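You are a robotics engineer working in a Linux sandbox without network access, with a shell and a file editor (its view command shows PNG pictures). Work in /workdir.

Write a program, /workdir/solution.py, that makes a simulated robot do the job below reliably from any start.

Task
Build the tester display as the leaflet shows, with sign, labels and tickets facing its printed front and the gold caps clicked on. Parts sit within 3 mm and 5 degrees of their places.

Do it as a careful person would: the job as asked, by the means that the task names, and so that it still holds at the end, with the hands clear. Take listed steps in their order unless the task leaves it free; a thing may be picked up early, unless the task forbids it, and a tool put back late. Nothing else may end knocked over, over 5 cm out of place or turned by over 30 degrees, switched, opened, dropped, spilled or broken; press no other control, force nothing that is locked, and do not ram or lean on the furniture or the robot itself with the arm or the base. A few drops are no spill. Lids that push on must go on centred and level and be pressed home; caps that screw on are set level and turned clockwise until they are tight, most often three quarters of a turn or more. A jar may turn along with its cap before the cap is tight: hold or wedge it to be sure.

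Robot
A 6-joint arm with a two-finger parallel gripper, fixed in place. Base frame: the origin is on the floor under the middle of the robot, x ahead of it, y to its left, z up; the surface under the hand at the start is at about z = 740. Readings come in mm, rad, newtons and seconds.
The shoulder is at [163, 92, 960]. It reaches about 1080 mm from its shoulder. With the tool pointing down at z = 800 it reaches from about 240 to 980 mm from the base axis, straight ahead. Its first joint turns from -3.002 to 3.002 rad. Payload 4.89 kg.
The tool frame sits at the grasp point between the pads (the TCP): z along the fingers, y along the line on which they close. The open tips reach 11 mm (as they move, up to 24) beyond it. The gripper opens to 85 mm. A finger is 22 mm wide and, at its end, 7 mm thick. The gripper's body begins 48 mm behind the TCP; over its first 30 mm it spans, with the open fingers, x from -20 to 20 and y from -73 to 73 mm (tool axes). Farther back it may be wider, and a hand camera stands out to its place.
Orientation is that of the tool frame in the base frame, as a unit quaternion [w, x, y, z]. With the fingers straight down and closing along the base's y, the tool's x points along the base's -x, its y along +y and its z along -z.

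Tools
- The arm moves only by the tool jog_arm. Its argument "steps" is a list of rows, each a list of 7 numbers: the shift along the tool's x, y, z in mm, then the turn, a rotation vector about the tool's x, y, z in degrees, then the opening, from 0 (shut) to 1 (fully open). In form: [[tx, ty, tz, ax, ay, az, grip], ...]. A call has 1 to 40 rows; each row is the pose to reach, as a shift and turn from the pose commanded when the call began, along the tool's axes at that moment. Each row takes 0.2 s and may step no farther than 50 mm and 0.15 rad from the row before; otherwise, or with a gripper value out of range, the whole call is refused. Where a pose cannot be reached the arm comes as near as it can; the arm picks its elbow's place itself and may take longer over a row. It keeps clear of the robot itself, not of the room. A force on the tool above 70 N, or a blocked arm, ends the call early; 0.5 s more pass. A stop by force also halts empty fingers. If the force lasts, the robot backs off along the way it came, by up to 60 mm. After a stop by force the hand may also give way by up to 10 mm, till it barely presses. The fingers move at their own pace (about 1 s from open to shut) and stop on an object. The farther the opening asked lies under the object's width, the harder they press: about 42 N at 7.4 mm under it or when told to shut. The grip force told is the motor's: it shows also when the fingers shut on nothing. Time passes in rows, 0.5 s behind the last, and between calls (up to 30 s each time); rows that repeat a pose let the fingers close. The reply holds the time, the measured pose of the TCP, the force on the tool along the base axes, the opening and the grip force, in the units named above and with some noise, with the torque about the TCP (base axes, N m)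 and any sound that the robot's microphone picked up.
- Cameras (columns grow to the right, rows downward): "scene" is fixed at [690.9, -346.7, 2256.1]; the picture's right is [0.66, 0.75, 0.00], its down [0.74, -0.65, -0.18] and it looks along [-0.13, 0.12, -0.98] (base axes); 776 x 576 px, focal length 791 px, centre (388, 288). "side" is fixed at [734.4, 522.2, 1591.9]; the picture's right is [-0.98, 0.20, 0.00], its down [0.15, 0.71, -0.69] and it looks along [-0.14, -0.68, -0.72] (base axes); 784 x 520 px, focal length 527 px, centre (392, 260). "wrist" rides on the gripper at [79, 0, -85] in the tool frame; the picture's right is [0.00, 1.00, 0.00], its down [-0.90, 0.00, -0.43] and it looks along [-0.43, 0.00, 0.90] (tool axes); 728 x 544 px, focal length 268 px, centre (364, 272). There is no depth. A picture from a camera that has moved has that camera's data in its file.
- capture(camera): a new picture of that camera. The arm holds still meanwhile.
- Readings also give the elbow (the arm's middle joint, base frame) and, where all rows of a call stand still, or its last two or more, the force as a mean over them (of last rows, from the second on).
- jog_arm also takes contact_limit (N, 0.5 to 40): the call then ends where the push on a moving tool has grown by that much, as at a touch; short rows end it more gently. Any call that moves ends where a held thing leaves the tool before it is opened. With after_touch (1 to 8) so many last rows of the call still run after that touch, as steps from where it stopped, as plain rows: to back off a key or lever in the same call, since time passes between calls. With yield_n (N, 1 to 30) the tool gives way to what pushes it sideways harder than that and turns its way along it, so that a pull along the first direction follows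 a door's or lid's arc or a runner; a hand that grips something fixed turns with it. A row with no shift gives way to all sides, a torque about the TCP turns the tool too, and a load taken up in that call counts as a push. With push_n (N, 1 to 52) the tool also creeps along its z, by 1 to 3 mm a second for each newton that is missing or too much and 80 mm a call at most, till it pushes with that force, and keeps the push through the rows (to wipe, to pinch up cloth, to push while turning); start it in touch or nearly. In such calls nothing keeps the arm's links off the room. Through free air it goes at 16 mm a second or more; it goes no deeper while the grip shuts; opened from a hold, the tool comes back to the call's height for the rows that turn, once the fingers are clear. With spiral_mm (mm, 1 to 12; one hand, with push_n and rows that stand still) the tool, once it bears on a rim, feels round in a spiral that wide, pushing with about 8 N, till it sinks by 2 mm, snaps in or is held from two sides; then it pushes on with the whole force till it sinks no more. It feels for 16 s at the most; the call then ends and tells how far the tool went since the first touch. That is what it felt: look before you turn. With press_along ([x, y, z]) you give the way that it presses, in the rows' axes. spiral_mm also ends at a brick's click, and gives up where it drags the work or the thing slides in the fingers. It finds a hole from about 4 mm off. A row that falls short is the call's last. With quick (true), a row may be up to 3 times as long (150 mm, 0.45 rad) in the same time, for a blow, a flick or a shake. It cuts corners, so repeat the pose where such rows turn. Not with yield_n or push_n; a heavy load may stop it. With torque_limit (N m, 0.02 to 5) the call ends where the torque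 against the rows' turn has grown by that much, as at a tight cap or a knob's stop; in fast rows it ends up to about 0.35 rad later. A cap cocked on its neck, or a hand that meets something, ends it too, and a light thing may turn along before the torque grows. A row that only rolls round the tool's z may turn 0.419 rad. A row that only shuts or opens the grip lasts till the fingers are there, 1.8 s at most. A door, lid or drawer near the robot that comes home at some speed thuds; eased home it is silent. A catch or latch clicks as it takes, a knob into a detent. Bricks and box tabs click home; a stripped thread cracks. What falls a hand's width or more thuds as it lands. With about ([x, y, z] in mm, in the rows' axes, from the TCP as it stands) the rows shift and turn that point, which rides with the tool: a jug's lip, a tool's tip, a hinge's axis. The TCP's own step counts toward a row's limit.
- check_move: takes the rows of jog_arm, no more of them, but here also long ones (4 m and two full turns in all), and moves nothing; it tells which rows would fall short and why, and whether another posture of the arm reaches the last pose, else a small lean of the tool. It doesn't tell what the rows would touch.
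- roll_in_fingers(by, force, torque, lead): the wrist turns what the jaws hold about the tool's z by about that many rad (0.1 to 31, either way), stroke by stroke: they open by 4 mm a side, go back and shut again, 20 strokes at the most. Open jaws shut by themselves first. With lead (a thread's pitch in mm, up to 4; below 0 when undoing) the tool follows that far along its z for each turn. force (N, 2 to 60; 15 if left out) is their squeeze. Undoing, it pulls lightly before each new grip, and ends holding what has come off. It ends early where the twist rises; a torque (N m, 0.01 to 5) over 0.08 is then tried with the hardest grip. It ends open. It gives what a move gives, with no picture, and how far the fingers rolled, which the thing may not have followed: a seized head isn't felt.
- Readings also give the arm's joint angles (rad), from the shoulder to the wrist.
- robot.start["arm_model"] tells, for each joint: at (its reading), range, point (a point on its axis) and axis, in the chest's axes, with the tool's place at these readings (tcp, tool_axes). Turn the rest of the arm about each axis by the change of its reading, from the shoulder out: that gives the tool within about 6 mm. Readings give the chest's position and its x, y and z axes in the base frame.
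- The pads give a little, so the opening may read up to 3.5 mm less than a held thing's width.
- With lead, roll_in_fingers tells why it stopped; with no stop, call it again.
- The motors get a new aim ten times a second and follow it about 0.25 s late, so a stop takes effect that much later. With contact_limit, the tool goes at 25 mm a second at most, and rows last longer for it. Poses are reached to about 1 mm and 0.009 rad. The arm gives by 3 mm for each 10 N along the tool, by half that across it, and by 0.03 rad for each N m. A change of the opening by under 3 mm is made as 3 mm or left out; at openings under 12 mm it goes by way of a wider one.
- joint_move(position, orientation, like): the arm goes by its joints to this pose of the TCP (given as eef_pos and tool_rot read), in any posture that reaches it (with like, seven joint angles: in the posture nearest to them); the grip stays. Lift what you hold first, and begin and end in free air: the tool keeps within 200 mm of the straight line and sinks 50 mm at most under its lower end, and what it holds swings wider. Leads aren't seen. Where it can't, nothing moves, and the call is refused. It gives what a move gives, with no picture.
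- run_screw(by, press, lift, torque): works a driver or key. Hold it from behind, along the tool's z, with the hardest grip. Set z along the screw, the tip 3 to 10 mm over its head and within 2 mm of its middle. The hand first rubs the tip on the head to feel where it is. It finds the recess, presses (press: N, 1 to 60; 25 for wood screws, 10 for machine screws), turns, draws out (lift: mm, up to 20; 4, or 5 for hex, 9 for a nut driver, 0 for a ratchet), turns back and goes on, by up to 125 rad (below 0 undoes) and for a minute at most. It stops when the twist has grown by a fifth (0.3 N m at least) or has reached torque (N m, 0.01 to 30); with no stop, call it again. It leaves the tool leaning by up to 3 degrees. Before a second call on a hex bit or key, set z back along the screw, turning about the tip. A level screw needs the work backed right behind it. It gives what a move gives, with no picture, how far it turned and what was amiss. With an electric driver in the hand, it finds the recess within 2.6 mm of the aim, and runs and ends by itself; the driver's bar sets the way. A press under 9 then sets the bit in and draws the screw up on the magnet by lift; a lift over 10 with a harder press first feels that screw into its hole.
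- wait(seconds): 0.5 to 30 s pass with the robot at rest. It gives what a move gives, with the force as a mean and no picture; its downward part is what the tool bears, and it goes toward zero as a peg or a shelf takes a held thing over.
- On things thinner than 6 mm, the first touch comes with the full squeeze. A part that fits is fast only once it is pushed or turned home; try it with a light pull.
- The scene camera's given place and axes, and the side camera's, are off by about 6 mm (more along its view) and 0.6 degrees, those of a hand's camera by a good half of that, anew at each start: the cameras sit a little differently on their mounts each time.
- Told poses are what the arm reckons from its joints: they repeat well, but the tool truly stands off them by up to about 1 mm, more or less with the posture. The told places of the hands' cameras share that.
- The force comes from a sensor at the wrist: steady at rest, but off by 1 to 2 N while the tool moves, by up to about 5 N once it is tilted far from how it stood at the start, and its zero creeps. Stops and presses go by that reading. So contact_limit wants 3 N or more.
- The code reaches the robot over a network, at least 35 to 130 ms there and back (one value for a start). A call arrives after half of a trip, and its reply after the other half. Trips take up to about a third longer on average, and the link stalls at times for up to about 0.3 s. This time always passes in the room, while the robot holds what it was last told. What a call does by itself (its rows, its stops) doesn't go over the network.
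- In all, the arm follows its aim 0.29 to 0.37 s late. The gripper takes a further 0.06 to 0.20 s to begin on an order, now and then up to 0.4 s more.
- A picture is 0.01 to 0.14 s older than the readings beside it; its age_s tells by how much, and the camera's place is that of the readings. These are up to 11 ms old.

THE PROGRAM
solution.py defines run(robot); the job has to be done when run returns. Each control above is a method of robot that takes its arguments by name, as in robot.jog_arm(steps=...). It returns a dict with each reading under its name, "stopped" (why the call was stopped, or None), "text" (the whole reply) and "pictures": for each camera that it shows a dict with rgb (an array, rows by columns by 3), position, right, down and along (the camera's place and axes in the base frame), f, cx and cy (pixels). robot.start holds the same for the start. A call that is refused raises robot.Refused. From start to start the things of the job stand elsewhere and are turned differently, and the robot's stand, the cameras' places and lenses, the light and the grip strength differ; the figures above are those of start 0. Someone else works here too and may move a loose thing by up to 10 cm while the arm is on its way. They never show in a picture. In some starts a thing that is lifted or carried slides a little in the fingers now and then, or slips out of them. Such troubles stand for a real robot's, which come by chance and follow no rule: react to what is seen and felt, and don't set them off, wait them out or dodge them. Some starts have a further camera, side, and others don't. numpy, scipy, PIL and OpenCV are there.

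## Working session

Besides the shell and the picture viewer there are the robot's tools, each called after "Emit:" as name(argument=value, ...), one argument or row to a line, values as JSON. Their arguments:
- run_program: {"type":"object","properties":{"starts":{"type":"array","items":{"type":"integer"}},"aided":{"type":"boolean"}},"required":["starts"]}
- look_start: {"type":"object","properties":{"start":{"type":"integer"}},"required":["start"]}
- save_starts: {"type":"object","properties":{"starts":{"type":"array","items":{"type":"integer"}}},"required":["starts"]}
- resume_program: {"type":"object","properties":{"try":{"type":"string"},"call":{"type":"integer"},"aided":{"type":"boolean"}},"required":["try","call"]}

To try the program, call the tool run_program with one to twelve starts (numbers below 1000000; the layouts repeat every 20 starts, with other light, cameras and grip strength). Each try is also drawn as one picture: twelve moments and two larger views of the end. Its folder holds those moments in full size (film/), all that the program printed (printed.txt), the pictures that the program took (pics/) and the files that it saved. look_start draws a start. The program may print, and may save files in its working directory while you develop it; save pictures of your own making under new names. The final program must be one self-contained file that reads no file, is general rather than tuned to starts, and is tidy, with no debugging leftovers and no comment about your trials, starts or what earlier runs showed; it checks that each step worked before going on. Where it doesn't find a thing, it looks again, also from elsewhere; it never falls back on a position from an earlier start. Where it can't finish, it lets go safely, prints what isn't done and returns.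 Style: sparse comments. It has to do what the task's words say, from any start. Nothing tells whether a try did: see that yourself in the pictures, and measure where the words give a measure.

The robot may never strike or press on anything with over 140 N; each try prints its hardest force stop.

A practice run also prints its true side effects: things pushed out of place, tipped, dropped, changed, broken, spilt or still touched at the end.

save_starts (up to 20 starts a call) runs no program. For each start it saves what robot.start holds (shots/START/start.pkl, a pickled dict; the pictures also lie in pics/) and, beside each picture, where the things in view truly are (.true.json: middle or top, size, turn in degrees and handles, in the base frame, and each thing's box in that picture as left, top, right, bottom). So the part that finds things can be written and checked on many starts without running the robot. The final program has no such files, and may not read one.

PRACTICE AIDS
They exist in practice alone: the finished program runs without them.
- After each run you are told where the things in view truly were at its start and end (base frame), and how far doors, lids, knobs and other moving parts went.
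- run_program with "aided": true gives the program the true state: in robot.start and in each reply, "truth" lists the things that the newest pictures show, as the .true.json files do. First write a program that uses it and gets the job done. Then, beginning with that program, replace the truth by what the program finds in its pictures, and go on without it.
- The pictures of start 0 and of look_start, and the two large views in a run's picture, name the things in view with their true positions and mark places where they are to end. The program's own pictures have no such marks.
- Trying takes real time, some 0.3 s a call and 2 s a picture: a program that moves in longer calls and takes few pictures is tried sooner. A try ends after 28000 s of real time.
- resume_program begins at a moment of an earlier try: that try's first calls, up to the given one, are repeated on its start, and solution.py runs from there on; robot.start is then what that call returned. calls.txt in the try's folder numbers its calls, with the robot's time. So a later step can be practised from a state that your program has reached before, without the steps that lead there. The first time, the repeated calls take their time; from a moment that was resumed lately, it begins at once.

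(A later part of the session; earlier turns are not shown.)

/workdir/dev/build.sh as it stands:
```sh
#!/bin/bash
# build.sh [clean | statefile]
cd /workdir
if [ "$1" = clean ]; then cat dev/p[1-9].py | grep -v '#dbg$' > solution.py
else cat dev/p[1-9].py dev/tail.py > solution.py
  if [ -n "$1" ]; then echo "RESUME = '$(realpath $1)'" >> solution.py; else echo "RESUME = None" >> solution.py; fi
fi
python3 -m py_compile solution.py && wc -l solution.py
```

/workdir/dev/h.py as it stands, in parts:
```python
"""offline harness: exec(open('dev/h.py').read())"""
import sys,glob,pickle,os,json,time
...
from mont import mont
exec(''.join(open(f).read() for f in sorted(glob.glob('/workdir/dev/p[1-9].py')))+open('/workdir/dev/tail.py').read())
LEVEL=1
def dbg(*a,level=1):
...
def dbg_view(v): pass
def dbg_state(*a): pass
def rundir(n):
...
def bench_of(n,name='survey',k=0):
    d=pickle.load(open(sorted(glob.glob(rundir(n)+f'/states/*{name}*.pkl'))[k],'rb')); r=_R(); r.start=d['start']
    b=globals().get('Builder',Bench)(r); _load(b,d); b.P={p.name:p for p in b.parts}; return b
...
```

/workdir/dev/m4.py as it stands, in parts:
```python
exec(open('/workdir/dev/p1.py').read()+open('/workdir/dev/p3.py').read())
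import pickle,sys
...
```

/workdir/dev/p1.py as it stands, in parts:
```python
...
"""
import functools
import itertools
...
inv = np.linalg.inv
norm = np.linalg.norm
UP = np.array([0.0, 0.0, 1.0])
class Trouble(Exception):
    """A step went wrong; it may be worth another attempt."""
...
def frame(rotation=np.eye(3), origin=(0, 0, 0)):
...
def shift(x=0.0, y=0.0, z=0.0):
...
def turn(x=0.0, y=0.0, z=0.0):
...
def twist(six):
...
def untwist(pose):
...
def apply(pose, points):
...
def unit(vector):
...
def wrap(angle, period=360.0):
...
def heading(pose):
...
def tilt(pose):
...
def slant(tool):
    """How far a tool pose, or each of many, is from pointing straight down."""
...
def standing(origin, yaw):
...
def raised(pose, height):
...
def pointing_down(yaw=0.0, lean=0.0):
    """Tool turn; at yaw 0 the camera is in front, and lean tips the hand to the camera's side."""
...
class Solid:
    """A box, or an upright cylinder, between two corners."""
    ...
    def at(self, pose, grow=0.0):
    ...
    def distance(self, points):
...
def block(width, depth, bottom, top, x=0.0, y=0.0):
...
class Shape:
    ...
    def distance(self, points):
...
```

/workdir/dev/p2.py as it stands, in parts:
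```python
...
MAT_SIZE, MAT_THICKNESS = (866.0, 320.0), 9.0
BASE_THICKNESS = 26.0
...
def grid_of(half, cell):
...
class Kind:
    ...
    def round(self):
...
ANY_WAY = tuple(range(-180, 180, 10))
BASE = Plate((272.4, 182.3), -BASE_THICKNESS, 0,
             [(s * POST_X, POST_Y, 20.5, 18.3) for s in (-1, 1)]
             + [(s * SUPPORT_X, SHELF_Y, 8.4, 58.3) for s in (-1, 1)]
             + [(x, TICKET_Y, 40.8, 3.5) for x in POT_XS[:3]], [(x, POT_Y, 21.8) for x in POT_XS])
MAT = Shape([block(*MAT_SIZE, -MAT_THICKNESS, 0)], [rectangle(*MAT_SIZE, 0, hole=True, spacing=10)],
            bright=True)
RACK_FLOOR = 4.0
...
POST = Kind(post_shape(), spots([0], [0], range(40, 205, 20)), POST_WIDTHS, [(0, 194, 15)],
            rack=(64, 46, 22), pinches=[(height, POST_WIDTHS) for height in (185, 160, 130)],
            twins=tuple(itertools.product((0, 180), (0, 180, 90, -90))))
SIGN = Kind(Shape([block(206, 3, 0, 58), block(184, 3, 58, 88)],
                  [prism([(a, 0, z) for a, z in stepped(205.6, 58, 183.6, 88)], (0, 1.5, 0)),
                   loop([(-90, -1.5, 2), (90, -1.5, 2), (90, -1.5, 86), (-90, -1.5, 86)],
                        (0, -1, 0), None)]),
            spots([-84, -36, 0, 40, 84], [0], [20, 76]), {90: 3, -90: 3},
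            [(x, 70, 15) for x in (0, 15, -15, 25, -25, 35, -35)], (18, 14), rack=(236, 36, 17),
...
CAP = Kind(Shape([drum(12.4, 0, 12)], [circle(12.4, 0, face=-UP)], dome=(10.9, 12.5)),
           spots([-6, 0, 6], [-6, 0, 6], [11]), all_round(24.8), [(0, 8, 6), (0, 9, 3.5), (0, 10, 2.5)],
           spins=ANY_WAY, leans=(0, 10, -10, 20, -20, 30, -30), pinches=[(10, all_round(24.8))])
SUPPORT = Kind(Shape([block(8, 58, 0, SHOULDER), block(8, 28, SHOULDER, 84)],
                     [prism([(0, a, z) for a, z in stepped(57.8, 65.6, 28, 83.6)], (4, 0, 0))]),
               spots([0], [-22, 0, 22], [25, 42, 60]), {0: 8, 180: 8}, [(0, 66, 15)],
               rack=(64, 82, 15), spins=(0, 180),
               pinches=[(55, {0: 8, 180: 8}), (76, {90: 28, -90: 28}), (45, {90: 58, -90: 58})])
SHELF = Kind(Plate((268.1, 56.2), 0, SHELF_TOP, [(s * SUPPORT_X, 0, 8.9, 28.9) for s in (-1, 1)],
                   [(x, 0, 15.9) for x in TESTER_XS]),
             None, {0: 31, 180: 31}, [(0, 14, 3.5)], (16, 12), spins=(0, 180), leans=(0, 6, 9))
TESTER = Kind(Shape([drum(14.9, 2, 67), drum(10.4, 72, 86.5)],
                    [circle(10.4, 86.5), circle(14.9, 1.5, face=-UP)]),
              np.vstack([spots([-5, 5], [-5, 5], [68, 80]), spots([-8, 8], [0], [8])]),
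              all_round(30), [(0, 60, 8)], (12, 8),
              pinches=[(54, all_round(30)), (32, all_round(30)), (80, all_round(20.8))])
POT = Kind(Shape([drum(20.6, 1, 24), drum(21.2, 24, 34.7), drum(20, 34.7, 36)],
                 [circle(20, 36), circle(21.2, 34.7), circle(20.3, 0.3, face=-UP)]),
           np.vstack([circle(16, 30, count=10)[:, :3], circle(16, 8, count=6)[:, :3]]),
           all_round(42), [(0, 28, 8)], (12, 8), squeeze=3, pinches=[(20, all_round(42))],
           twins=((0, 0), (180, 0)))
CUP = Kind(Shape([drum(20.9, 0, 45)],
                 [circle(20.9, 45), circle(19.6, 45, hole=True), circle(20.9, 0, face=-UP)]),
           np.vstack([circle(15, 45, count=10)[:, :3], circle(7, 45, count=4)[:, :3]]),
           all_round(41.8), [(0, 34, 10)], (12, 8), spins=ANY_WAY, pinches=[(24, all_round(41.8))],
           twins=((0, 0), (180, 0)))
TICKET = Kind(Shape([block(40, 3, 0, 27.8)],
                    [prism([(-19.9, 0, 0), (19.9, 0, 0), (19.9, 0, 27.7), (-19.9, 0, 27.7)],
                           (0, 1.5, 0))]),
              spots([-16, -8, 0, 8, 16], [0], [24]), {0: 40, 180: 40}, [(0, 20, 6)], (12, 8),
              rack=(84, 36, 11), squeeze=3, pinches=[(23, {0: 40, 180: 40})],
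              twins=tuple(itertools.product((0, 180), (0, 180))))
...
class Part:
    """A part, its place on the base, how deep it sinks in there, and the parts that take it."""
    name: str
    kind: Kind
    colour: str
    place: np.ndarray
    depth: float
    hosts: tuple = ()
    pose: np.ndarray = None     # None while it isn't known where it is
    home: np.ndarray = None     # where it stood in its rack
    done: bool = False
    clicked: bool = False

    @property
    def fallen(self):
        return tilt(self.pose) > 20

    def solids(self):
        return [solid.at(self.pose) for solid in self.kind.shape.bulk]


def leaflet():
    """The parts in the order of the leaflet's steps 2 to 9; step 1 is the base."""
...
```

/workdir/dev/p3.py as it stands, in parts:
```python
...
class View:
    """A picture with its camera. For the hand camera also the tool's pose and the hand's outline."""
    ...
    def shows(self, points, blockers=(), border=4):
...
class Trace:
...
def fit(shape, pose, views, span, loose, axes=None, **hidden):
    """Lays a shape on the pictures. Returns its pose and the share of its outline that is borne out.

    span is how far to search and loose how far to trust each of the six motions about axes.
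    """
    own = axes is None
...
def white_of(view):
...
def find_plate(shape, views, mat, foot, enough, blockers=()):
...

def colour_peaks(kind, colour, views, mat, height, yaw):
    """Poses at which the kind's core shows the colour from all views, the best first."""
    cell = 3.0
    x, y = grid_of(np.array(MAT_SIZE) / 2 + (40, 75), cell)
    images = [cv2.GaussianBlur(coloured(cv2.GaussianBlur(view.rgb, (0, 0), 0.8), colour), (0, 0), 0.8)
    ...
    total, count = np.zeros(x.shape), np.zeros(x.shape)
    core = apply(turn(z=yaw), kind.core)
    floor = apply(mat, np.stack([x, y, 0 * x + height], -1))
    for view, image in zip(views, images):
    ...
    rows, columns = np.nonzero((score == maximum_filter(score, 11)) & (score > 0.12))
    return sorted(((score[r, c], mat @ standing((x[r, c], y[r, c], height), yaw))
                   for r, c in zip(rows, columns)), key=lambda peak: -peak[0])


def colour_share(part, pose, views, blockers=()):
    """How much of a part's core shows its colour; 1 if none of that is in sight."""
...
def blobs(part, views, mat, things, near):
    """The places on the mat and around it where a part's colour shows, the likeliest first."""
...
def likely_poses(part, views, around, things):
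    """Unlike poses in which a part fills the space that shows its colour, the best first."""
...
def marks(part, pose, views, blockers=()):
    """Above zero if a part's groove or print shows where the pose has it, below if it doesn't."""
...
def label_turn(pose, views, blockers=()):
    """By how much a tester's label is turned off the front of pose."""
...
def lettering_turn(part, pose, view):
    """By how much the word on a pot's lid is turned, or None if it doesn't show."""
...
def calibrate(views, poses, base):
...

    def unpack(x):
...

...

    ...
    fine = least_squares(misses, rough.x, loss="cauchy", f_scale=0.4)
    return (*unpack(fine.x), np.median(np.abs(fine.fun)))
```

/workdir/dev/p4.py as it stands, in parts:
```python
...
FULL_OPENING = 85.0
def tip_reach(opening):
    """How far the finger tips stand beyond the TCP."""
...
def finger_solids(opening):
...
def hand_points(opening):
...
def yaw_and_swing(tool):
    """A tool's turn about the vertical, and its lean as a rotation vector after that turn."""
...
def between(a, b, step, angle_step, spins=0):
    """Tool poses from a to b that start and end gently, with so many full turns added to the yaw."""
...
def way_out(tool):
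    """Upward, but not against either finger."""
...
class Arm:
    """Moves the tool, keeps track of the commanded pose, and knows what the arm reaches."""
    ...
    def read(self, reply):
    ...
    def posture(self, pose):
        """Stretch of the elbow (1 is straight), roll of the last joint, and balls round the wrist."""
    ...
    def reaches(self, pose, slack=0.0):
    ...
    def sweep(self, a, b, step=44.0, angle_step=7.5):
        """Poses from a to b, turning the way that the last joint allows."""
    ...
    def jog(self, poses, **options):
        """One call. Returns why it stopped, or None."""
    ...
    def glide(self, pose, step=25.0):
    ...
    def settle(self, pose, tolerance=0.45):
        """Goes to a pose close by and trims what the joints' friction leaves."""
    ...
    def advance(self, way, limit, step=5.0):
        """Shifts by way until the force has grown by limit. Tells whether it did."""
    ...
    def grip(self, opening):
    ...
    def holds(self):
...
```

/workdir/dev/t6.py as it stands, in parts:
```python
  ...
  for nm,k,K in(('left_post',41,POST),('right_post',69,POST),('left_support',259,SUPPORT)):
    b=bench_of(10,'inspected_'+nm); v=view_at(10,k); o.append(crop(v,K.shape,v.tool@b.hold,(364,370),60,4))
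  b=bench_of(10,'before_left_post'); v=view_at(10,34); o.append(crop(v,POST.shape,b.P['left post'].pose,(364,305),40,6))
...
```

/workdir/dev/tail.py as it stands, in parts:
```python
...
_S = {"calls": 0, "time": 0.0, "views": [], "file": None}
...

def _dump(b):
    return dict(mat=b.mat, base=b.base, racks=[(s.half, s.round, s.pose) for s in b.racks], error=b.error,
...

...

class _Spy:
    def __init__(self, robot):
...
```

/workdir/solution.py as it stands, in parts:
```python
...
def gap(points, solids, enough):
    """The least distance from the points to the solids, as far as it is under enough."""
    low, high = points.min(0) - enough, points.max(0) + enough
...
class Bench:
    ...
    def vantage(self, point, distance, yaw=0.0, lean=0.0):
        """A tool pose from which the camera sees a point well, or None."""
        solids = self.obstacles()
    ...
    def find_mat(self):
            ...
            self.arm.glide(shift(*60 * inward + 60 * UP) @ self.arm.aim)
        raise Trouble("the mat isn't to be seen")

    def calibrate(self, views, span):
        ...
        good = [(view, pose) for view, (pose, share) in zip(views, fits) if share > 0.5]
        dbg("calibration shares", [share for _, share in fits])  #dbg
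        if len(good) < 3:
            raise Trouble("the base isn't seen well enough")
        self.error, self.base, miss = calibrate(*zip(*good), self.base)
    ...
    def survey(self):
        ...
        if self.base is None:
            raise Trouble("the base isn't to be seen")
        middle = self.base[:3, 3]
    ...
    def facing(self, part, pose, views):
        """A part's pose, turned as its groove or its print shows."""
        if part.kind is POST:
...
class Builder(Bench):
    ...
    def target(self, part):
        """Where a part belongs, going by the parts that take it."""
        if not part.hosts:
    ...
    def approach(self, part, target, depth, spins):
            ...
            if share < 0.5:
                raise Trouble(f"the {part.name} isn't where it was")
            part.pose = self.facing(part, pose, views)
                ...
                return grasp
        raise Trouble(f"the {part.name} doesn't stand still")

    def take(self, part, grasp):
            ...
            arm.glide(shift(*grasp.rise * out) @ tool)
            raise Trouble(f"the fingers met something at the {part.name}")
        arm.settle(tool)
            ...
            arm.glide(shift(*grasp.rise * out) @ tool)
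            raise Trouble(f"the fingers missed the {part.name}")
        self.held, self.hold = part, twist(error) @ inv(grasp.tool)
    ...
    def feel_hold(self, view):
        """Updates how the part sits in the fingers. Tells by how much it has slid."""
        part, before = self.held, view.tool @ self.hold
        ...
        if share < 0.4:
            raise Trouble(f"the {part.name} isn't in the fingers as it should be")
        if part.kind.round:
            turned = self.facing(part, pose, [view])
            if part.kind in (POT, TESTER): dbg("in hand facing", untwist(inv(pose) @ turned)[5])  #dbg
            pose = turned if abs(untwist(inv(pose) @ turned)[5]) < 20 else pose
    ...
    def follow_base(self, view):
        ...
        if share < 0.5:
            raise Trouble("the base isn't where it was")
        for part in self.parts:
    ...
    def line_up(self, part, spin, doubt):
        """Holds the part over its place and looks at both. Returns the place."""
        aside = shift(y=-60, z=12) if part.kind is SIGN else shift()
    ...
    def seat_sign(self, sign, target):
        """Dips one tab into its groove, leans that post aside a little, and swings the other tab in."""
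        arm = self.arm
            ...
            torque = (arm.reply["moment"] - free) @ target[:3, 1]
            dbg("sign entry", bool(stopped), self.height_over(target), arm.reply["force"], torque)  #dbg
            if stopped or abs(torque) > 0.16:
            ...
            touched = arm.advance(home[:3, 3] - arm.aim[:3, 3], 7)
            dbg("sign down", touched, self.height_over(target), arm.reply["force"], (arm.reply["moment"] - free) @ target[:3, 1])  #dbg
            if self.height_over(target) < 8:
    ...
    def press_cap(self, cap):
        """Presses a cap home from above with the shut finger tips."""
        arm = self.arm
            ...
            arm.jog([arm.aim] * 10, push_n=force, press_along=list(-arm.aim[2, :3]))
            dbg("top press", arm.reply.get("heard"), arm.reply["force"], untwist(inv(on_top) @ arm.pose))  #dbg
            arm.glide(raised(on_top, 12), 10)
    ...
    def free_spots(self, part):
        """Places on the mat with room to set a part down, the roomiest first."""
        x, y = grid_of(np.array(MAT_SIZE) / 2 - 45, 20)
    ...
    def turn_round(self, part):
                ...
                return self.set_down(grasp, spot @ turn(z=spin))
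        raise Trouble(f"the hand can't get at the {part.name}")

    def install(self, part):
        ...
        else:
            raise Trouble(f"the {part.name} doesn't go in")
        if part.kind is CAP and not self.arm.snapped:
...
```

```bash
cd /workdir; cat > dev/p5.py <<'E'
# ---------------------------------------------------------------- the bench

TALLEST = 235.0
WRIST_RADIUS = 52.0
SIGHT = np.array([[79.0, 0.0, -85.0], [-0.17, 0.0, 0.985]])


def gap(points, solids, enough):
    """The least distance from the points to the solids, as far as it is under enough."""
    low, high = points.min(0) - enough, points.max(0) + enough
    for solid in solids:
        extent = np.abs(solid.pose[:3, :3]) @ solid.half
        if (solid.pose[:3, 3] + extent > low).all() and (solid.pose[:3, 3] - extent < high).all():
            enough = min(enough, solid.distance(points).min())
    return enough


class Bench:
    """Knows what stands where, and takes the hand and its camera from place to place in between."""

    def __init__(self, robot):
        self.robot, self.arm = robot, Arm(robot)
        self.parts = leaflet()
        self.mat = self.base = None
        self.surveyed = False
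        self.held = self.hold = None
        self.error, self.balance, self.mounts = np.eye(4), None, []

    def standing_about(self, *but):
        return [p for p in self.parts if p.pose is not None and p is not self.held and p not in but]

    def things(self, *but):
        solids = [solid for part in self.standing_about(*but) for solid in part.solids()]
        return solids + ([] if self.base is None or BASE in but else [BASE.solids[0].at(self.base)])

    def racks(self):
        return [block(*p.kind.rack[:2], -RACK_FLOOR, p.kind.rack[2] - RACK_FLOOR).at(p.home)
                for p in self.parts if p.home is not None]

    def floors(self):
        return [MAT.solids[0].at(self.mat), block(3000, 3000, -99, -MAT_THICKNESS).at(self.mat)]

    def room(self):
        """The leaflet behind the mat and the cloths beside it."""
        half, rear = MAT_SIZE[0] / 2, MAT_SIZE[1] / 2 + 15
        for part in self.standing_about():
            if part.kind.round:
                rear = np.clip(apply(inv(self.mat), part.pose[:3, 3])[1] + 28, rear, MAT_SIZE[1] / 2 + 50)
        solids = [Solid((-900, 0, 0), (900, 200, 520), pose=shift(0, rear, -MAT_THICKNESS) @ turn(x=-28))]
        solids += [block(300, 500, -MAT_THICKNESS, 25, s * (half + 160)) for s in (-1, 1)]
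        if not self.surveyed:
            solids.append(block(MAT_SIZE[0] + 40, MAT_SIZE[1] + 40, 0, TALLEST))
        return [solid.at(self.mat) for solid in solids]

    def obstacles(self, *but):
        return self.room() + self.racks() + self.things(*but)

    def clearance(self, pose, opening, solids, enough, laden=False):
        points = hand_points(round(opening))
        if laden and self.held:
            points = np.vstack([points, apply(self.hold, self.held.kind.shape.skin)])
        wrist = gap(self.arm.posture(pose)[2], solids, enough + WRIST_RADIUS) - WRIST_RADIUS
        return gap(apply(pose, points), solids, wrist) if wrist > 0 else wrist

    def within_reach(self, pose):
        inward = unit((self.arm.shoulder - pose[:3, 3]) * (1, 1, 0))
        for _ in range(60):
            if self.arm.posture(pose)[0] > 0.965:
                pose = shift(*10 * inward) @ pose
        return pose

    def routes(self, start, goal):
        """Ways from start to goal: straight, over the top, by the front, and then any way round."""
        yield [goal]
        top = max(start[2, 3], goal[2, 3])
        forward = -self.mat[:3, 1]
        options = itertools.product((0, 30, 70, 120, 180, 250, 330), (0, 50, 90, 150), (0, 50, 150))
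        for rise, out, back in sorted(options, key=sum):
            ends = shift(*out * forward) @ start, shift(*back * forward) @ goal
            above = [self.within_reach(raised(pose, top + rise - pose[2, 3])) for pose in ends]
            yield [ends[0], *above, ends[1], goal]
        rng = np.random.default_rng(0)
        for size in np.linspace(60, 260, 300):
            ends = [raised(pose, rng.choice((0, 25, 60))) for pose in (start, goal)]
            vias = [self.within_reach(shift(*size * rng.uniform((-1, -1, 0), 1)) @ pose) for pose in ends]
            yield [ends[0], *vias, ends[1], goal]

    def travel(self, goal):
        arm, start = self.arm, self.arm.aim
        solids = self.obstacles() + self.floors()
        opening = arm.width if self.held else max(arm.width, arm.opening)
        ends = [(pose[:3, 3], self.clearance(pose, opening, solids, 18, True)) for pose in (start, goal)]
        rooms = {}

        def free(pose, widening):
            key = pose.round(2).tobytes()
            if key not in rooms:
                reached = arm.reaches(pose, 0.01)
                rooms[key] = self.clearance(pose, opening, solids, 20, True) if reached else -np.inf
            return rooms[key] >= min(18, *(room - 1.5 + widening * norm(pose[:3, 3] - end)
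                                           for end, room in ends))

        for widening, count in ((0.12, 85), (0.04, 85), (0.04, None), (0.0, None)):
            for route in itertools.islice(self.routes(start, goal), count):
                if all(free(pose, widening) for pose in route):
                    poses = [pose for a, b in zip([start] + route, route)
                             if not np.allclose(a, b, atol=1e-3) for pose in arm.sweep(a, b)]
                    if all(free(pose, widening) for pose in poses):
                        dbg(" travel", widening, count, len(poses), untwist(inv(self.mat) @ goal)[:3], [e[1] for e in ends], level=2)  #dbg
                        return arm.follow(poses)
        raise Trouble("there is no free way for the hand")

    def vantage(self, point, distance, yaw=0.0, lean=0.0):
        """A tool pose from which the camera sees a point well, or None."""
        solids = self.obstacles() + self.floors()
        pose = frame((self.mat @ pointing_down(yaw, lean))[:3, :3])
        pose = shift(*point - apply(pose, SIGHT[0] + distance * SIGHT[1])) @ pose
        for rise in range(0, 200, 20):
            tried = self.within_reach(raised(pose, rise))
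            if self.arm.reaches(tried) and self.clearance(tried, self.arm.width, solids, 25, True) >= 22:
                return tried
        return None

    def look(self):
        view = View(self.robot.capture(camera="wrist")["pictures"]["wrist"])
        if self.balance is None:
            white = white_of(view)
            self.balance = white.mean() / white
        view.rgb *= self.balance
        self.mounts.append(untwist(inv(self.arm.pose) @ view.told))
        view.tool = view.told @ inv(twist(np.median(self.mounts, axis=0)))
        view.camera = view.told @ self.error
        view.blockers = [solid.at(view.tool, 0.3) for solid in finger_solids(self.arm.width + 1.2)]
        dbg_view(view)  #dbg
        return view

    def look_from(self, stations):
        views = []
        for station in stations:
            pose = self.vantage(*station)
            if pose is not None:
                self.travel(pose)
                views.append(self.look())
        return views

    def overview(self):
        side = 1 if apply(inv(self.mat), self.arm.aim[:3, 3])[0] > 0 else -1
        there = [(apply(self.mat, (side * x, -40, 0)), 410) for x in (330, 110, -110, -330)]
        back = [(apply(self.mat, (side * x, -30, 0)), 450, 0, 25) for x in (-270, 0, 270)]
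        return self.look_from(there + back)

    def look_round(self, point, distance):
        turns = (-90, 30), (0, 30), (0, -10), (90, 30), (160, 20)
        return self.look_from([(point, distance, *turning) for turning in turns])


class Surveyor(Bench):
    """Finds the mat, the base and the parts, and the hand camera's true place."""

    def find_mat(self):
        for _ in range(4):
            picture = self.robot.capture(camera="scene")["pictures"]["scene"]
            self.mat = find_mat([View(picture)], self.arm.pose[:3, 3])
            if self.mat is not None:
                if self.mat[:3, 1] @ (self.mat[:3, 3] - self.arm.shoulder) < 0:
                    self.mat = self.mat @ turn(z=180)
                return
            inward = unit((self.arm.shoulder - self.arm.aim[:3, 3]) * (1, 1, 0))
            self.arm.glide(shift(*40 * inward + 50 * UP) @ self.arm.aim)
        raise Trouble("the mat isn't to be seen")

    def find_base(self, views):
        """The base's rough pose; views gains closer ones."""
        for _ in range(2):
            base = find_plate(BASE, views, self.mat, BASE_THICKNESS, 0.25)
            middle = (self.mat if base is None else base)[:3, 3]
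            views += self.look_from([(middle, 340, 90), (middle, 340, -90)])
            if base is not None:
                return standing(middle, heading(base))
        raise Trouble("the base isn't to be seen")

    def calibrate(self, views, span):
        fits = [fit(BASE, self.base, [view], (span, span, 0.7 * span, 0, 0, span / 8), (20, 20, 9, 1, 1, 2),
                    blockers=self.things(BASE)) for view in views]
        good = [(view, pose) for view, (pose, share) in zip(views, fits) if share > 0.5]
        dbg("calibration shares", [share for _, share in fits])  #dbg
        if len(good) < 3:
            raise Trouble("the base isn't seen well enough")
        self.error, self.base = calibrate(*zip(*good), self.base)
        dbg("calibration", untwist(self.error), untwist(self.base))  #dbg
        self.mat[2, 3] = self.base[2, 3] - BASE_THICKNESS
        for view in views:
            view.camera = view.told @ self.error

    def survey(self):
        self.surveyed, self.base = False, None
        for part in self.parts:
            part.pose = part.home = None
        self.find_mat()
        views = self.overview()
        self.base = self.find_base(views)
        self.calibrate(views, 12)
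        self.mat, _ = fit(MAT, self.mat, views, (40, 40, 0, 0, 0, 4), (50, 50, 0, 0, 0, 5),
                          blockers=self.things())
        order = (SHELF, POST, SIGN, TESTER, SUPPORT, POT, CAP, TICKET, CUP)
        for part in sorted(self.parts, key=lambda p: order.index(p.kind)):
            pose, score = self.locate(part, views)
            part.pose = pose if score > 0.42 else None
        self.surveyed = all(part.pose is not None for part in self.parts if part.kind is POST)
        middle = self.base[:3, 3]
        views += self.look_from([(middle, 200, -90), (middle, 230, 0, 25), (middle, 190, 0, -10),
                                 (middle, 200, 90), (middle, 220, 170, -15)])
        self.calibrate(views, 3)
        for part in self.standing_about():
            part.pose = self.facing(part, self.refit(part, part.pose, views, 2)[0], views)
            if part.kind.rack:
                part.home = standing(part.pose[:3, 3], heading(part.pose))
        self.find_missing(views)
        self.surveyed = True

    def survey_again(self):
        """Looks whether the base and the loose parts are still where they were, and finds them if not."""
        views = self.overview()
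        try:
            self.follow_base(views)
        except Trouble:
            self.move_base(self.find_base(views))
            self.follow_base(views, 6)
        for part in self.standing_about():
            if not part.done:
                pose, score = self.rate(part, part.pose, views, 3)
                dbg("again", part.name, score, level=1 + (score > 0.7))  #dbg
                if score < 0.55 or norm((pose - part.pose)[:3, 3]) > 3:
                    part.last_seen, part.pose = part.pose[:3, 3], None
        self.find_missing(views)

    def find_missing(self, views):
        for part in self.parts:
            if part.pose is None:
                pose, score = self.locate(part, views)
                if score < 0.75:
                    pose, score = max((pose, score), self.search(part, views), key=lambda found: found[1])
                part.pose = pose if score > 0.42 else None

    def move_base(self, base):
        for part in self.parts:
            if part.done:
                part.pose = base @ inv(self.base) @ part.pose
        self.base = base

    def follow_base(self, views, span=3):
        hiding = self.held.solids() if self.held else []
        base, share = fit(BASE, self.base, views, (span, span, 0, 0, 0, span / 6), (5, 5, 1, 0, 0, 1),
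                          blockers=self.things(BASE) + hiding)
        dbg("base", untwist(inv(self.base) @ base), share, level=1 + (share > 0.8))  #dbg
        if share < 0.5:
            raise Trouble("the base isn't where it was")
        self.move_base(base)

    def refit(self, part, pose, views, span):
        """A loose part's pose and the share of its outline that is borne out."""
        kind, askew = part.kind, tilt(pose) > 3
        yaw = 0 if kind.round and tilt(pose) < 8 else 10
        loose = np.array([30, 30, 0.6, 0, 0, yaw])
        if len(views) > 2 and askew:
            loose[2:5] = 4, 8, 8
        elif len(views) > 2 and kind is SIGN:
            loose[3] = 3
        floor = self.mat[2, 3] + kind.rack[2] + 1 if kind.rack and tilt(pose) < 8 else -np.inf
        axes = standing(apply(pose, kind.shape.middle * (tilt(pose) > 20)), heading(pose))
        return fit(kind.shape, pose, views, (span, span, 0, 0, 0, min(span, yaw, 6)), loose, axes,
                   blockers=self.things(part) + self.racks() * (floor < 0), floor=floor)

    def rate(self, part, guess, views, span):
        pose, share = self.refit(part, guess, views, span)
        return pose, share * min(1.0, 0.4 + colour_share(part, pose, views, self.things(part)))

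    def guesses(self, part, views):
        """Poses in which a part may be standing on the mat or in its rack."""
        kind, others = part.kind, self.things(part)
        if kind is SHELF:
            return [find_plate(kind.shape, views, self.mat, 0, 0.0, others)]
        poses = [pose for pose in colour_peaks(kind, part.colour, views, self.mat)
                 if gap(apply(pose, [(0, 0, 12)]), others, 9) > 6][:8]
        if kind is SIGN:
            poses += [pose @ shift(y=-2) @ turn(x=-3) for pose in poses]
        if kind is POT:
            for pose in list(poses):
                on_mat = apply(inv(self.mat), pose[:3, 3])
                over = np.abs(on_mat[:2]) - np.array(MAT_SIZE) / 2
                if over.max() > -5:
                    out = np.sign(on_mat) * np.r_[over == over.max(), 0]
                    poses.append(pose @ shift(*-5 * out - 4 * UP) @ turn(*14 * np.cross(UP, out)))
                    poses.append(raised(pose, -MAT_THICKNESS))
        return poses

    def locate(self, part, views):
        """The pose of a part that stands upright, and how well the views bear it out."""
        pose, score = None, 0.0
        for guess in self.guesses(part, views):
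            if guess is not None and score < 0.85:
                pose, score = max((pose, score), self.rate(part, guess, views, 9), key=lambda f: f[1])
        dbg("located", part.name, None if pose is None else untwist(inv(self.mat) @ pose), score)  #dbg
        return None if pose is None else self.facing(part, pose, views), score

    def search(self, part, views):
        """The pose of a part that may lie anywhere in any way, from close by where its colour shows."""
        kind, best = part.kind, (None, 0.0)
        about = self.things(part) + self.racks()
        hiding = self.floors() + self.room() + [BASE.solids[0].at(self.base)]
        hiding += [solid.at(np.eye(4), 2) for solid in self.things(part, BASE) + self.racks()]
        near = self.base[:3, 3] if part.last_seen is None else part.last_seen
        spin = 0 if kind.round else 1
        for middle in blobs(part, views, self.mat, hiding, near)[:3]:
            close = self.look_round(middle, 150 + kind.shape.radius)
            dbg_state(self, "searched " + part.name, middle=middle)  #dbg
            found = []
            for pose, twin in itertools.product(likely_poses(part, close, middle, hiding), kind.twins):
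                pose = pose @ kind.twin(*twin)
                pose, share = fit(kind.shape, pose, close, (2, 2, 2, 3, 3, 3 * spin), (4, 4, 4, 6, 6, 6 * spin),
                                  pose @ shift(*kind.shape.middle), blockers=about)
                share *= min(1.0, 0.4 + colour_share(part, pose, close, about))
                found.append((share + np.clip(marks(part, pose, close, about), -0.1, 0.1), share, pose))
                dbg("  fit", twin, tilt(pose), share, found[-1][0], level=2)  #dbg
            if found:
                _, share, pose = max(found, key=lambda f: f[0])
                if tilt(pose) < 3:
                    pose = standing(pose[:3, 3], heading(pose))
                dbg("searched", part.name, apply(inv(self.mat) @ pose, kind.shape.middle), tilt(pose), share)  #dbg
                best = max(best, (self.facing(part, pose, close), share), key=lambda f: f[1])
            if best[1] > 0.55:
                break
        return best

    def facing(self, part, pose, views):
        """A part's pose, turned as its groove or its print shows."""
        kind, others = part.kind, self.things(part)
        if kind is TESTER and tilt(pose) < 20:
            return pose @ turn(z=label_turn(pose, views, others))
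        if kind is POT and tilt(pose) < 20:
            for view in sorted(views, key=lambda v: norm(v.camera[:3, 3] - pose[:3, 3])):
                angle = lettering_turn(part, pose, view)
                if angle is not None:
                    return pose @ turn(z=angle)
        if kind.round:
            return pose
        near = [view for view in views if kind is POST or norm(view.camera[:3, 3] - pose[:3, 3]) < 260]
        poses = [pose @ kind.twin(*twin) for twin in kind.twins if kind is not POST or twin in ((0, 0), (0, 180))]
        evidence = [marks(part, other, near, others) + 0.07 * (i == 0) for i, other in enumerate(poses)]
        dbg("marks", part.name, evidence, level=1 + (np.argmax(evidence) == 0))  #dbg
        return poses[np.argmax(evidence)]


E
cat > dev/p6.py <<'E'
# ---------------------------------------------------------------- building

SEARCH = [(0.0, 0.0)] + [(r * np.cos(a), r * np.sin(a)) for r, n in ((0.8, 6), (1.6, 10), (2.5, 12))
                         for a in np.arange(n) * 2 * np.pi / n]
STEEPEST = 62.0


@dataclass
class Grasp:
    tool: np.ndarray    # the tool in the part's frame
    width: float
    cost: float = 0.0

    def rise(self, part, pose):
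        """The way out that takes the finger tips over the part."""
        tips = apply(pose @ self.tool, tip_reach(self.width) * UP)
        return min(80.0, apply(pose, part.kind.shape.skin)[:, 2].max() - tips[2] + 14)


@dataclass
class Goal:
    pose: np.ndarray
    depth: float = 0.0
    cost: float = 0.0
    spin: float = None  # for a part's own place: how it is turned there


def grasps(part):
    """The ways to hold a part. A fallen one is taken aslant, with the corners of the pads if need be."""
    kind = part.kind
    for lean, (index, (x, height, inset)), (yaw, width) in itertools.product(
            kind.leans, enumerate(kind.grips), kind.widths.items()):
        tool = shift(x, 0, height) @ pointing_down(yaw, lean) @ shift(z=inset - tip_reach(width))
        yield Grasp(tool, width, (lean < 0) / 2 + index / 2)
    for index, (height, widths) in enumerate(kind.pinches if part.fallen else ()):
        for (yaw, width), lean in itertools.product(widths.items(), range(-175, 180, 10)):
            pinch = shift(z=height) @ pointing_down(yaw, lean)
            world = part.pose @ pinch
            if slant(world) <= STEEPEST and abs(world[2, 1]) < 0.6:
                for inset in (8, 5, 2.5, 1.2):
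                    tool = pinch @ shift(np.sign(world[2, 0]) * (11 - inset), 0, inset - tip_reach(width))
                    if gap(apply(tool, hand_points(round(width + 4))), kind.shape.bulk, 1) >= 1:
                        yield Grasp(tool, width, index + (8 - inset) / 2)


class Planner(Surveyor):
    """Chooses how to take a part and where to take it."""

    def target(self, part):
        """Where a part belongs, going by the parts that take it."""
        if not part.hosts:
            return self.base @ part.place
        seats = np.tile(part.place[:3, 3] + part.depth * UP, (len(part.hosts), 1))
        if len(seats) == 2:
            seats[:, 0] = [host.place[0, 3] for host in part.hosts]
        moved = np.array([apply(inv(self.base) @ host.pose @ inv(host.place), seat)
                          for host, seat in zip(part.hosts, seats)])
        across = moved[-1] - moved[0]
        return (self.base @ shift(*(moved - seats).mean(0)) @ part.place
                @ turn(z=np.degrees(np.arctan2(across[1], across[0]))))

    def awkwardness(self, tool, width, margin, rise, solids):
        """How tight it is for the hand to come to this pose and to leave it; inf if it can't."""
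        stations = [shift(*h * way_out(tool)) @ tool for h in np.linspace(0, rise, 2 + int(rise / 22))]
        if not all(map(self.arm.reaches, (stations[0], stations[-1]))):
            return np.inf
        floors = self.floors() + [BASE.solids[0].at(self.base)]
        if gap(apply(tool, hand_points(round(width))), floors, 0.3) < 0.3:
            return np.inf
        room = 9.0
        for station in stations:
            room = self.clearance(station, width + margin, solids, room)
            if room < 1.2:
                return np.inf
        return 30 / room - 30 / 9 + 150 * max(0, self.arm.posture(stations[-1])[0] - 0.95)

    def plan(self, part, goals, held=None):
        """The handiest grasp that is clear both at the part and at one of the goals, with that goal."""
        choice = [held] if held else list(grasps(part))
        solids, known = self.obstacles(part), {}
        tools = np.array([grasp.tool for grasp in choice])
        first, last = part.pose @ tools, np.array([goal.pose @ tools for goal in goals])
        costs = np.degrees(np.arccos(np.clip(-last[..., :3, 1] @ self.base[:3, 0], -1, 1))) / 90
        costs += [grasp.cost for grasp in choice]
        costs += [[goal.cost + norm(untwist(inv(part.pose) @ goal.pose)[3:]) / 200] for goal in goals]
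        for ends in [last] if held else [first, last]:
            angles = slant(ends)
            costs += np.where(angles > STEEPEST, np.inf, angles / 16 + (angles / 40) ** 2)
            costs += 6 * ends[..., 2, 1] ** 2

        def tightness(pose, grasp, margin, least):
            key = (np.rint((pose @ grasp.tool) * 20).astype(int).tobytes(), grasp.width, margin)
            if key not in known:
                known[key] = self.awkwardness(pose @ grasp.tool, grasp.width, margin,
                                              max(least, grasp.rise(part, pose)), solids)
            return known[key]

        best, lowest = None, np.inf
        for i, j in zip(*np.unravel_index(np.argsort(costs, None), costs.shape)):
            goal, grasp, cost = goals[i], choice[j], costs[i, j]
            if cost >= lowest:
                break
            if not held:
                cost += tightness(part.pose, grasp, part.kind.margins[0], 0)
            if cost < lowest:
                short = min(goal.depth / 2, 4) * part.fallen
                cost += tightness(raised(goal.pose, short), grasp, part.kind.margins[1], goal.depth + 18)
            if cost < lowest:
                best, lowest = (grasp, goal), cost
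        if best: dbg("plan", part.name, "width", best[0].width, "slants", slant(part.pose @ best[0].tool), slant(best[1].pose @ best[0].tool), "yaw", yaw_and_swing(inv(self.base) @ best[1].pose @ best[0].tool)[0], "goal", best[1].spin, untwist(inv(self.mat) @ best[1].pose).round(), lowest)  #dbg
        else: dbg("no plan", part.name, len(goals))  #dbg
        return best

    def free_spots(self, part):
        """Places on the mat with room to set a part down, the roomiest first."""
        x, y = grid_of(np.array(MAT_SIZE) / 2 - 45, 20)
        points = apply(self.mat, np.c_[x.ravel(), y.ravel(), np.full(x.size, 10)])
        room = np.min([solid.distance(points) for solid in self.obstacles(part)], axis=0)
        worth = np.minimum(room, 75) - 0.03 * norm(points - part.pose[:3, 3], axis=1) - 0.05 * y.ravel()
        worth[room < norm(part.kind.shape.skin[:, :2], axis=1).max() * (0.3 if part.kind is SHELF else 1) + 6] = -np.inf
        found = []
        while len(found) < 5 and worth.max() > -np.inf:
            found.append(points[worth.argmax()])
            worth[norm(points - found[-1], axis=1) < 50] = -np.inf
        return [standing(point - 10 * UP, heading(self.base)) for point in found]

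    def resting_places(self, part):
        """Where a part can wait: in its rack, upright on the mat, or, halfway up from its head, lying."""
        kind, goals = part.kind, []
        if part.home is not None:
            goals += [Goal(part.home @ turn(z=spin), kind.rack[2] - RACK_FLOOR, spin / 90) for spin in (0, 180)]
        lying = raised(turn(x=-90), kind.shape.skin[:, 1].max()) @ shift(*-kind.shape.middle)
        for (rank, spot), yaw in itertools.product(enumerate(self.free_spots(part)), range(-180, 180, 30)):
            cost = 4 + rank + abs(yaw) / (100 if part.fallen else 15)
            goals.append(Goal(spot @ turn(z=yaw), 0, cost + 20 * (kind in (SIGN, TICKET))))
            if tilt(part.pose) > 115:
                goals.append(Goal(spot @ turn(z=yaw) @ lying, 0, cost + 10))
        solids = self.things(part) + self.racks()
        return [goal for goal in goals if gap(apply(goal.pose, kind.shape.skin), solids, 4) >= 4
                or goal.depth and gap(apply(goal.pose, kind.shape.skin), self.things(part), 1) >= 1]

    def next_move(self, part):
        """A grasp and a goal: the part's own place or, failing that, one from which it is handier to take."""
        found = None
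        if not (part.fallen and part.kind.round):
            found = self.plan(part, [Goal(self.target(part) @ turn(z=spin), part.depth, spin=spin)
                                     for spin in part.kind.spins])
        goals = [] if found else self.resting_places(part)
        return self.plan(part, goals) if goals else found

    def fingertips_on(self, part, point, way=np.zeros(3)):
        """The handiest pose in which the shut finger tips touch a point from above and can go that way."""
        solids, options = self.obstacles(part), []
        for lean, yaw in itertools.product((0, 10, 20, 30), range(-180, 180, 30)):
            tool = frame((self.base @ pointing_down(yaw, lean))[:3, :3])
            tool = shift(*point - apply(tool, (9 * (lean > 0), 0, tip_reach(0)))) @ tool
            cost = max(self.awkwardness(shift(*share * way) @ tool, 0, 0, 25, solids) for share in (0, 0.5, 1))
            options.append((cost + lean / 8 + abs(yaw) / 200, tool))
        cost, tool = min(options, key=lambda option: option[0])
        if cost == np.inf:
            raise Trouble(f"the hand can't get at the {part.name}")
        return tool


class Builder(Planner):
    """Takes the parts one by one, seats them, checks them, and puts right what has gone wrong."""

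    def __init__(self, robot):
        super().__init__(robot)
        self.grasp = None
        self.upset = False

    def approach(self, part, choose):
        """Brings the hand over a part and makes sure of where that is. Returns choose's grasp and goal."""
        arm = self.arm
        for _ in range(4):
            found = choose(part)
            if found is None:
                return None
            grasp, before = found[0], part.pose
            if abs(arm.opening - grasp.width - part.kind.margins[0]) > 3:
                arm.grip(grasp.width + part.kind.margins[0])
            tool = before @ grasp.tool
            over = shift(*grasp.rise(part, before) * way_out(tool)) @ tool
            views = []
            if part.kind in (SIGN, TICKET) and not part.fallen:
                self.travel(self.within_reach(shift(*15 * UP - 60 * self.base[:3, 1]) @ over))
                views.append(self.look())
            self.travel(over)
            views.append(self.look())
            pose, share = self.refit(part, before, views, 5)
            dbg("hover", untwist(inv(before) @ pose), share)  #dbg
            if share < 0.45:
                part.last_seen, part.pose = before[:3, 3], None
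                raise Trouble(f"the {part.name} isn't where it was")
            part.pose = self.facing(part, pose, views)
            change = untwist(inv(before) @ part.pose)
            if part.kind in (POT, TESTER): dbg("facing", change[5])  #dbg
            if norm(change[:3]) < 4 and norm(change[3:]) < 7:
                self.mind_neighbours(part, views)
                return found
        raise Trouble(f"the {part.name} doesn't stand still")

    def mind_neighbours(self, part, views):
        for other in self.standing_about(part):
            if not other.done and other.kind is not CUP and norm((other.pose - part.pose)[:2, 3]) < 170:
                share = colour_share(other, other.pose, views, self.things(other) + self.racks())
                dbg("neighbour", other.name, share, level=1 + (share > 0.4))  #dbg
                if share < 0.1 and not other.doubted:
                    other.doubted = True
                    raise Trouble(f"the {other.name} isn't where it was")

    def close_on(self, part, grasp):
        arm, tool = self.arm, part.pose @ grasp.tool
        out, rise = way_out(tool), grasp.rise(part, part.pose)
        over, short = shift(*rise * out) @ tool, 0.0
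        arm.settle(shift(*(rise - 8) * out) @ tool)
        if arm.advance(-(rise - 8) * out, 6):
            short = (arm.pose - tool)[:3, 3] @ out + 0.5
            dbg("touched", short, arm.reply["force"])  #dbg
            if short > 3:
                arm.glide(over)
                raise Trouble(f"the fingers met something at the {part.name}")
        arm.settle(shift(*short * out) @ tool)
        error = untwist(inv(arm.pose) @ tool) * (1, 0, 1, 0, 1, 0)
        arm.grip(grasp.width - part.kind.squeeze)
        dbg("gripped", arm.width, arm.reply["force"], untwist(inv(tool) @ arm.pose))  #dbg
        if not -4.5 < arm.width - grasp.width < 2.5:
            arm.grip(grasp.width + part.kind.margins[0])
            arm.glide(over)
            raise Trouble(f"the fingers missed the {part.name}")
        self.held, self.hold, self.grasp = part, twist(error) @ inv(grasp.tool), grasp

    def lift(self):
        arm, low = self.arm, self.arm.aim
        try:
            arm.glide(shift(*36 * way_out(low)) @ low, 10)
        except Trouble:
            if arm.holds():
                arm.advance((low - arm.aim)[:3, 3], 3)
                self.let_go(self.held.pose)
            raise

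    def let_go(self, pose):
        arm, part = self.arm, self.held
        part.pose, self.held = pose, None
        arm.grip(max(arm.width, self.grasp.width) + part.kind.margins[1])
        out = way_out(arm.aim)
        rise = self.grasp.rise(part, pose) + max(0.0, (arm.pose - arm.aim)[:3, 3] @ out)
        arm.glide(shift(*rise * out) @ arm.aim, 10)

    def feel_hold(self, view):
        """Updates how the part sits in the fingers. Tells by how much it has slid."""
        part, before = self.held, view.tool @ self.hold
        pads = view.tool @ shift(z=tip_reach(self.arm.width) - 10)
        shape, swing = part.kind.shape, 0.4 if slant(view.tool) < 25 or part.kind is SIGN else 2.0
        pose, share = fit(shape, before, [view], np.zeros(6), (0.6, 0.4, 0.6, 0.4, swing, 0.4), pads)
        slid, better = fit(shape, before, [view], (6, 0, 14, 0, 8, 0), (9, 0.4, 9, 0.4, 9, 0.4), pads)
        dbg("in hand", untwist(inv(pads) @ pose @ inv(before) @ pads), share, "wide", untwist(inv(pads) @ slid @ inv(before) @ pads), better, self.arm.width)  #dbg
        if share < 0.58 and better > share + 0.18:
            pose, share = slid, better
            dbg("SLID")  #dbg
        if share < 0.35:
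            raise Trouble(f"the {part.name} isn't in the fingers as it should be")
        self.hold, part.pose = inv(view.tool) @ pose, pose
        change = untwist(inv(before) @ pose)
        return max(norm(change[:3]), norm(change[3:5]))

    def seen_in_place(self, part, views, span=0.0):
        tipping = {POST: 2.6, SUPPORT: 2.0}.get(part.kind, 0)
        loose = [0.3 + span] * 2 + [0.5 + span] + [0.5 + tipping] * 2 + [0 if part.kind.round else 1]
        hiding = self.held.solids() if self.held else []
        sunk = 0 if part.kind in (SIGN, CAP, SHELF) else part.depth + 0.5
        return fit(part.kind.shape, part.pose, views, (span, span, span, tipping, tipping, 0), loose,
                   blockers=self.things(part) + hiding, floor=part.pose[2, 3] + sunk if sunk else -np.inf)

    def line_up(self, part, spin, doubt):
        """Holds the part over its place and looks at both. Returns the place."""
        aside = shift(y=-60, z=12) if part.kind is SIGN else shift()
        for _ in range(3):
            self.travel(raised(self.target(part) @ aside @ turn(z=spin) @ inv(self.hold), part.depth + 18))
            view = self.look()
            slid = self.feel_hold(view)
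            if part.kind.round:
                angle = untwist(inv(part.pose) @ self.facing(part, part.pose, [view]))[5]
                if part.kind in (POT, TESTER): dbg("in hand facing", angle)  #dbg
                self.hold = self.hold @ turn(z=angle * (abs(angle) < 20))
            self.follow_base([view])
            for host in part.hosts:
                pose, share = self.seen_in_place(host, [view], 1.0 * (host.kind is SHELF))
                dbg("host", host.name, untwist(inv(self.base @ host.place) @ pose), share, level=1 + (not doubt))  #dbg
                host.pose = pose if share > 0.5 and (doubt or host.kind is SHELF) else self.base @ host.place
            target = self.target(part) @ turn(z=spin)
            if slid < 3:
                return target
            if not self.plan(part, [Goal(target, part.depth)], Grasp(inv(self.hold), self.grasp.width)):
                break
        raise Trouble(f"the {part.name} has slid in the fingers")

    def height_over(self, target):
        return (self.arm.pose @ self.hold)[2, 3] - target[2, 3]

    def seat(self, target, depth, offsets):
        """Lowers the held part into a hole, trying beside it where it meets the rim."""
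        arm = self.arm
        rim = raised(target @ inv(self.hold), depth + 3)
        arm.glide(raised(rim, max(0.0, (arm.aim - rim)[2, 3])))
        if arm.advance((rim - arm.aim)[:3, 3], 4):
            offsets = ()
        for dx, dy in offsets:
            arm.settle(raised(target @ shift(dx, dy) @ inv(self.hold), depth + 3))
            arm.advance(-(depth + 10) * UP, 4)
            short = self.height_over(target)
            dbg("descent", (dx, dy), short, arm.reply["force"], arm.reply.get("heard"))  #dbg
            if 1.2 < short < depth - 2.5 and self.held.kind is not CAP:
                arm.advance(-(short + 6) * UP, 10, 3)
                short = self.height_over(target)
                dbg("push", short, arm.reply["force"])  #dbg
            if short < min(depth - 3.5, 6):
                return True
            arm.glide(raised(arm.aim, max(2.0, depth + 3 - short)), 10)
        arm.glide(raised(arm.aim, 15), 10)
        return False

    def seat_sign(self, sign, target):
        """Dips one tab into its groove, leans that post aside a little, and swings the other tab in."""
        arm = self.arm

        def tipped(x, z, angle):
            return target @ shift(x, 0, sign.depth + z) @ turn(y=-angle) @ inv(self.hold)

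        arm.glide(tipped(0, 30, 0))
        arm.settle(tipped(2.3, 26, 6))
        arm.jog([arm.aim] * 3)
        free = np.array(arm.reply["moment"])
        for pose in (tipped(2.3, 1.7, 6), tipped(-2.5, 1.7, 6), tipped(-1.9, -9, 0), tipped(0, -14, 0)):
            stopped = arm.jog(between(arm.aim, pose, 4, 1), contact_limit=4)
            torque = (arm.reply["moment"] - free) @ target[:3, 1]
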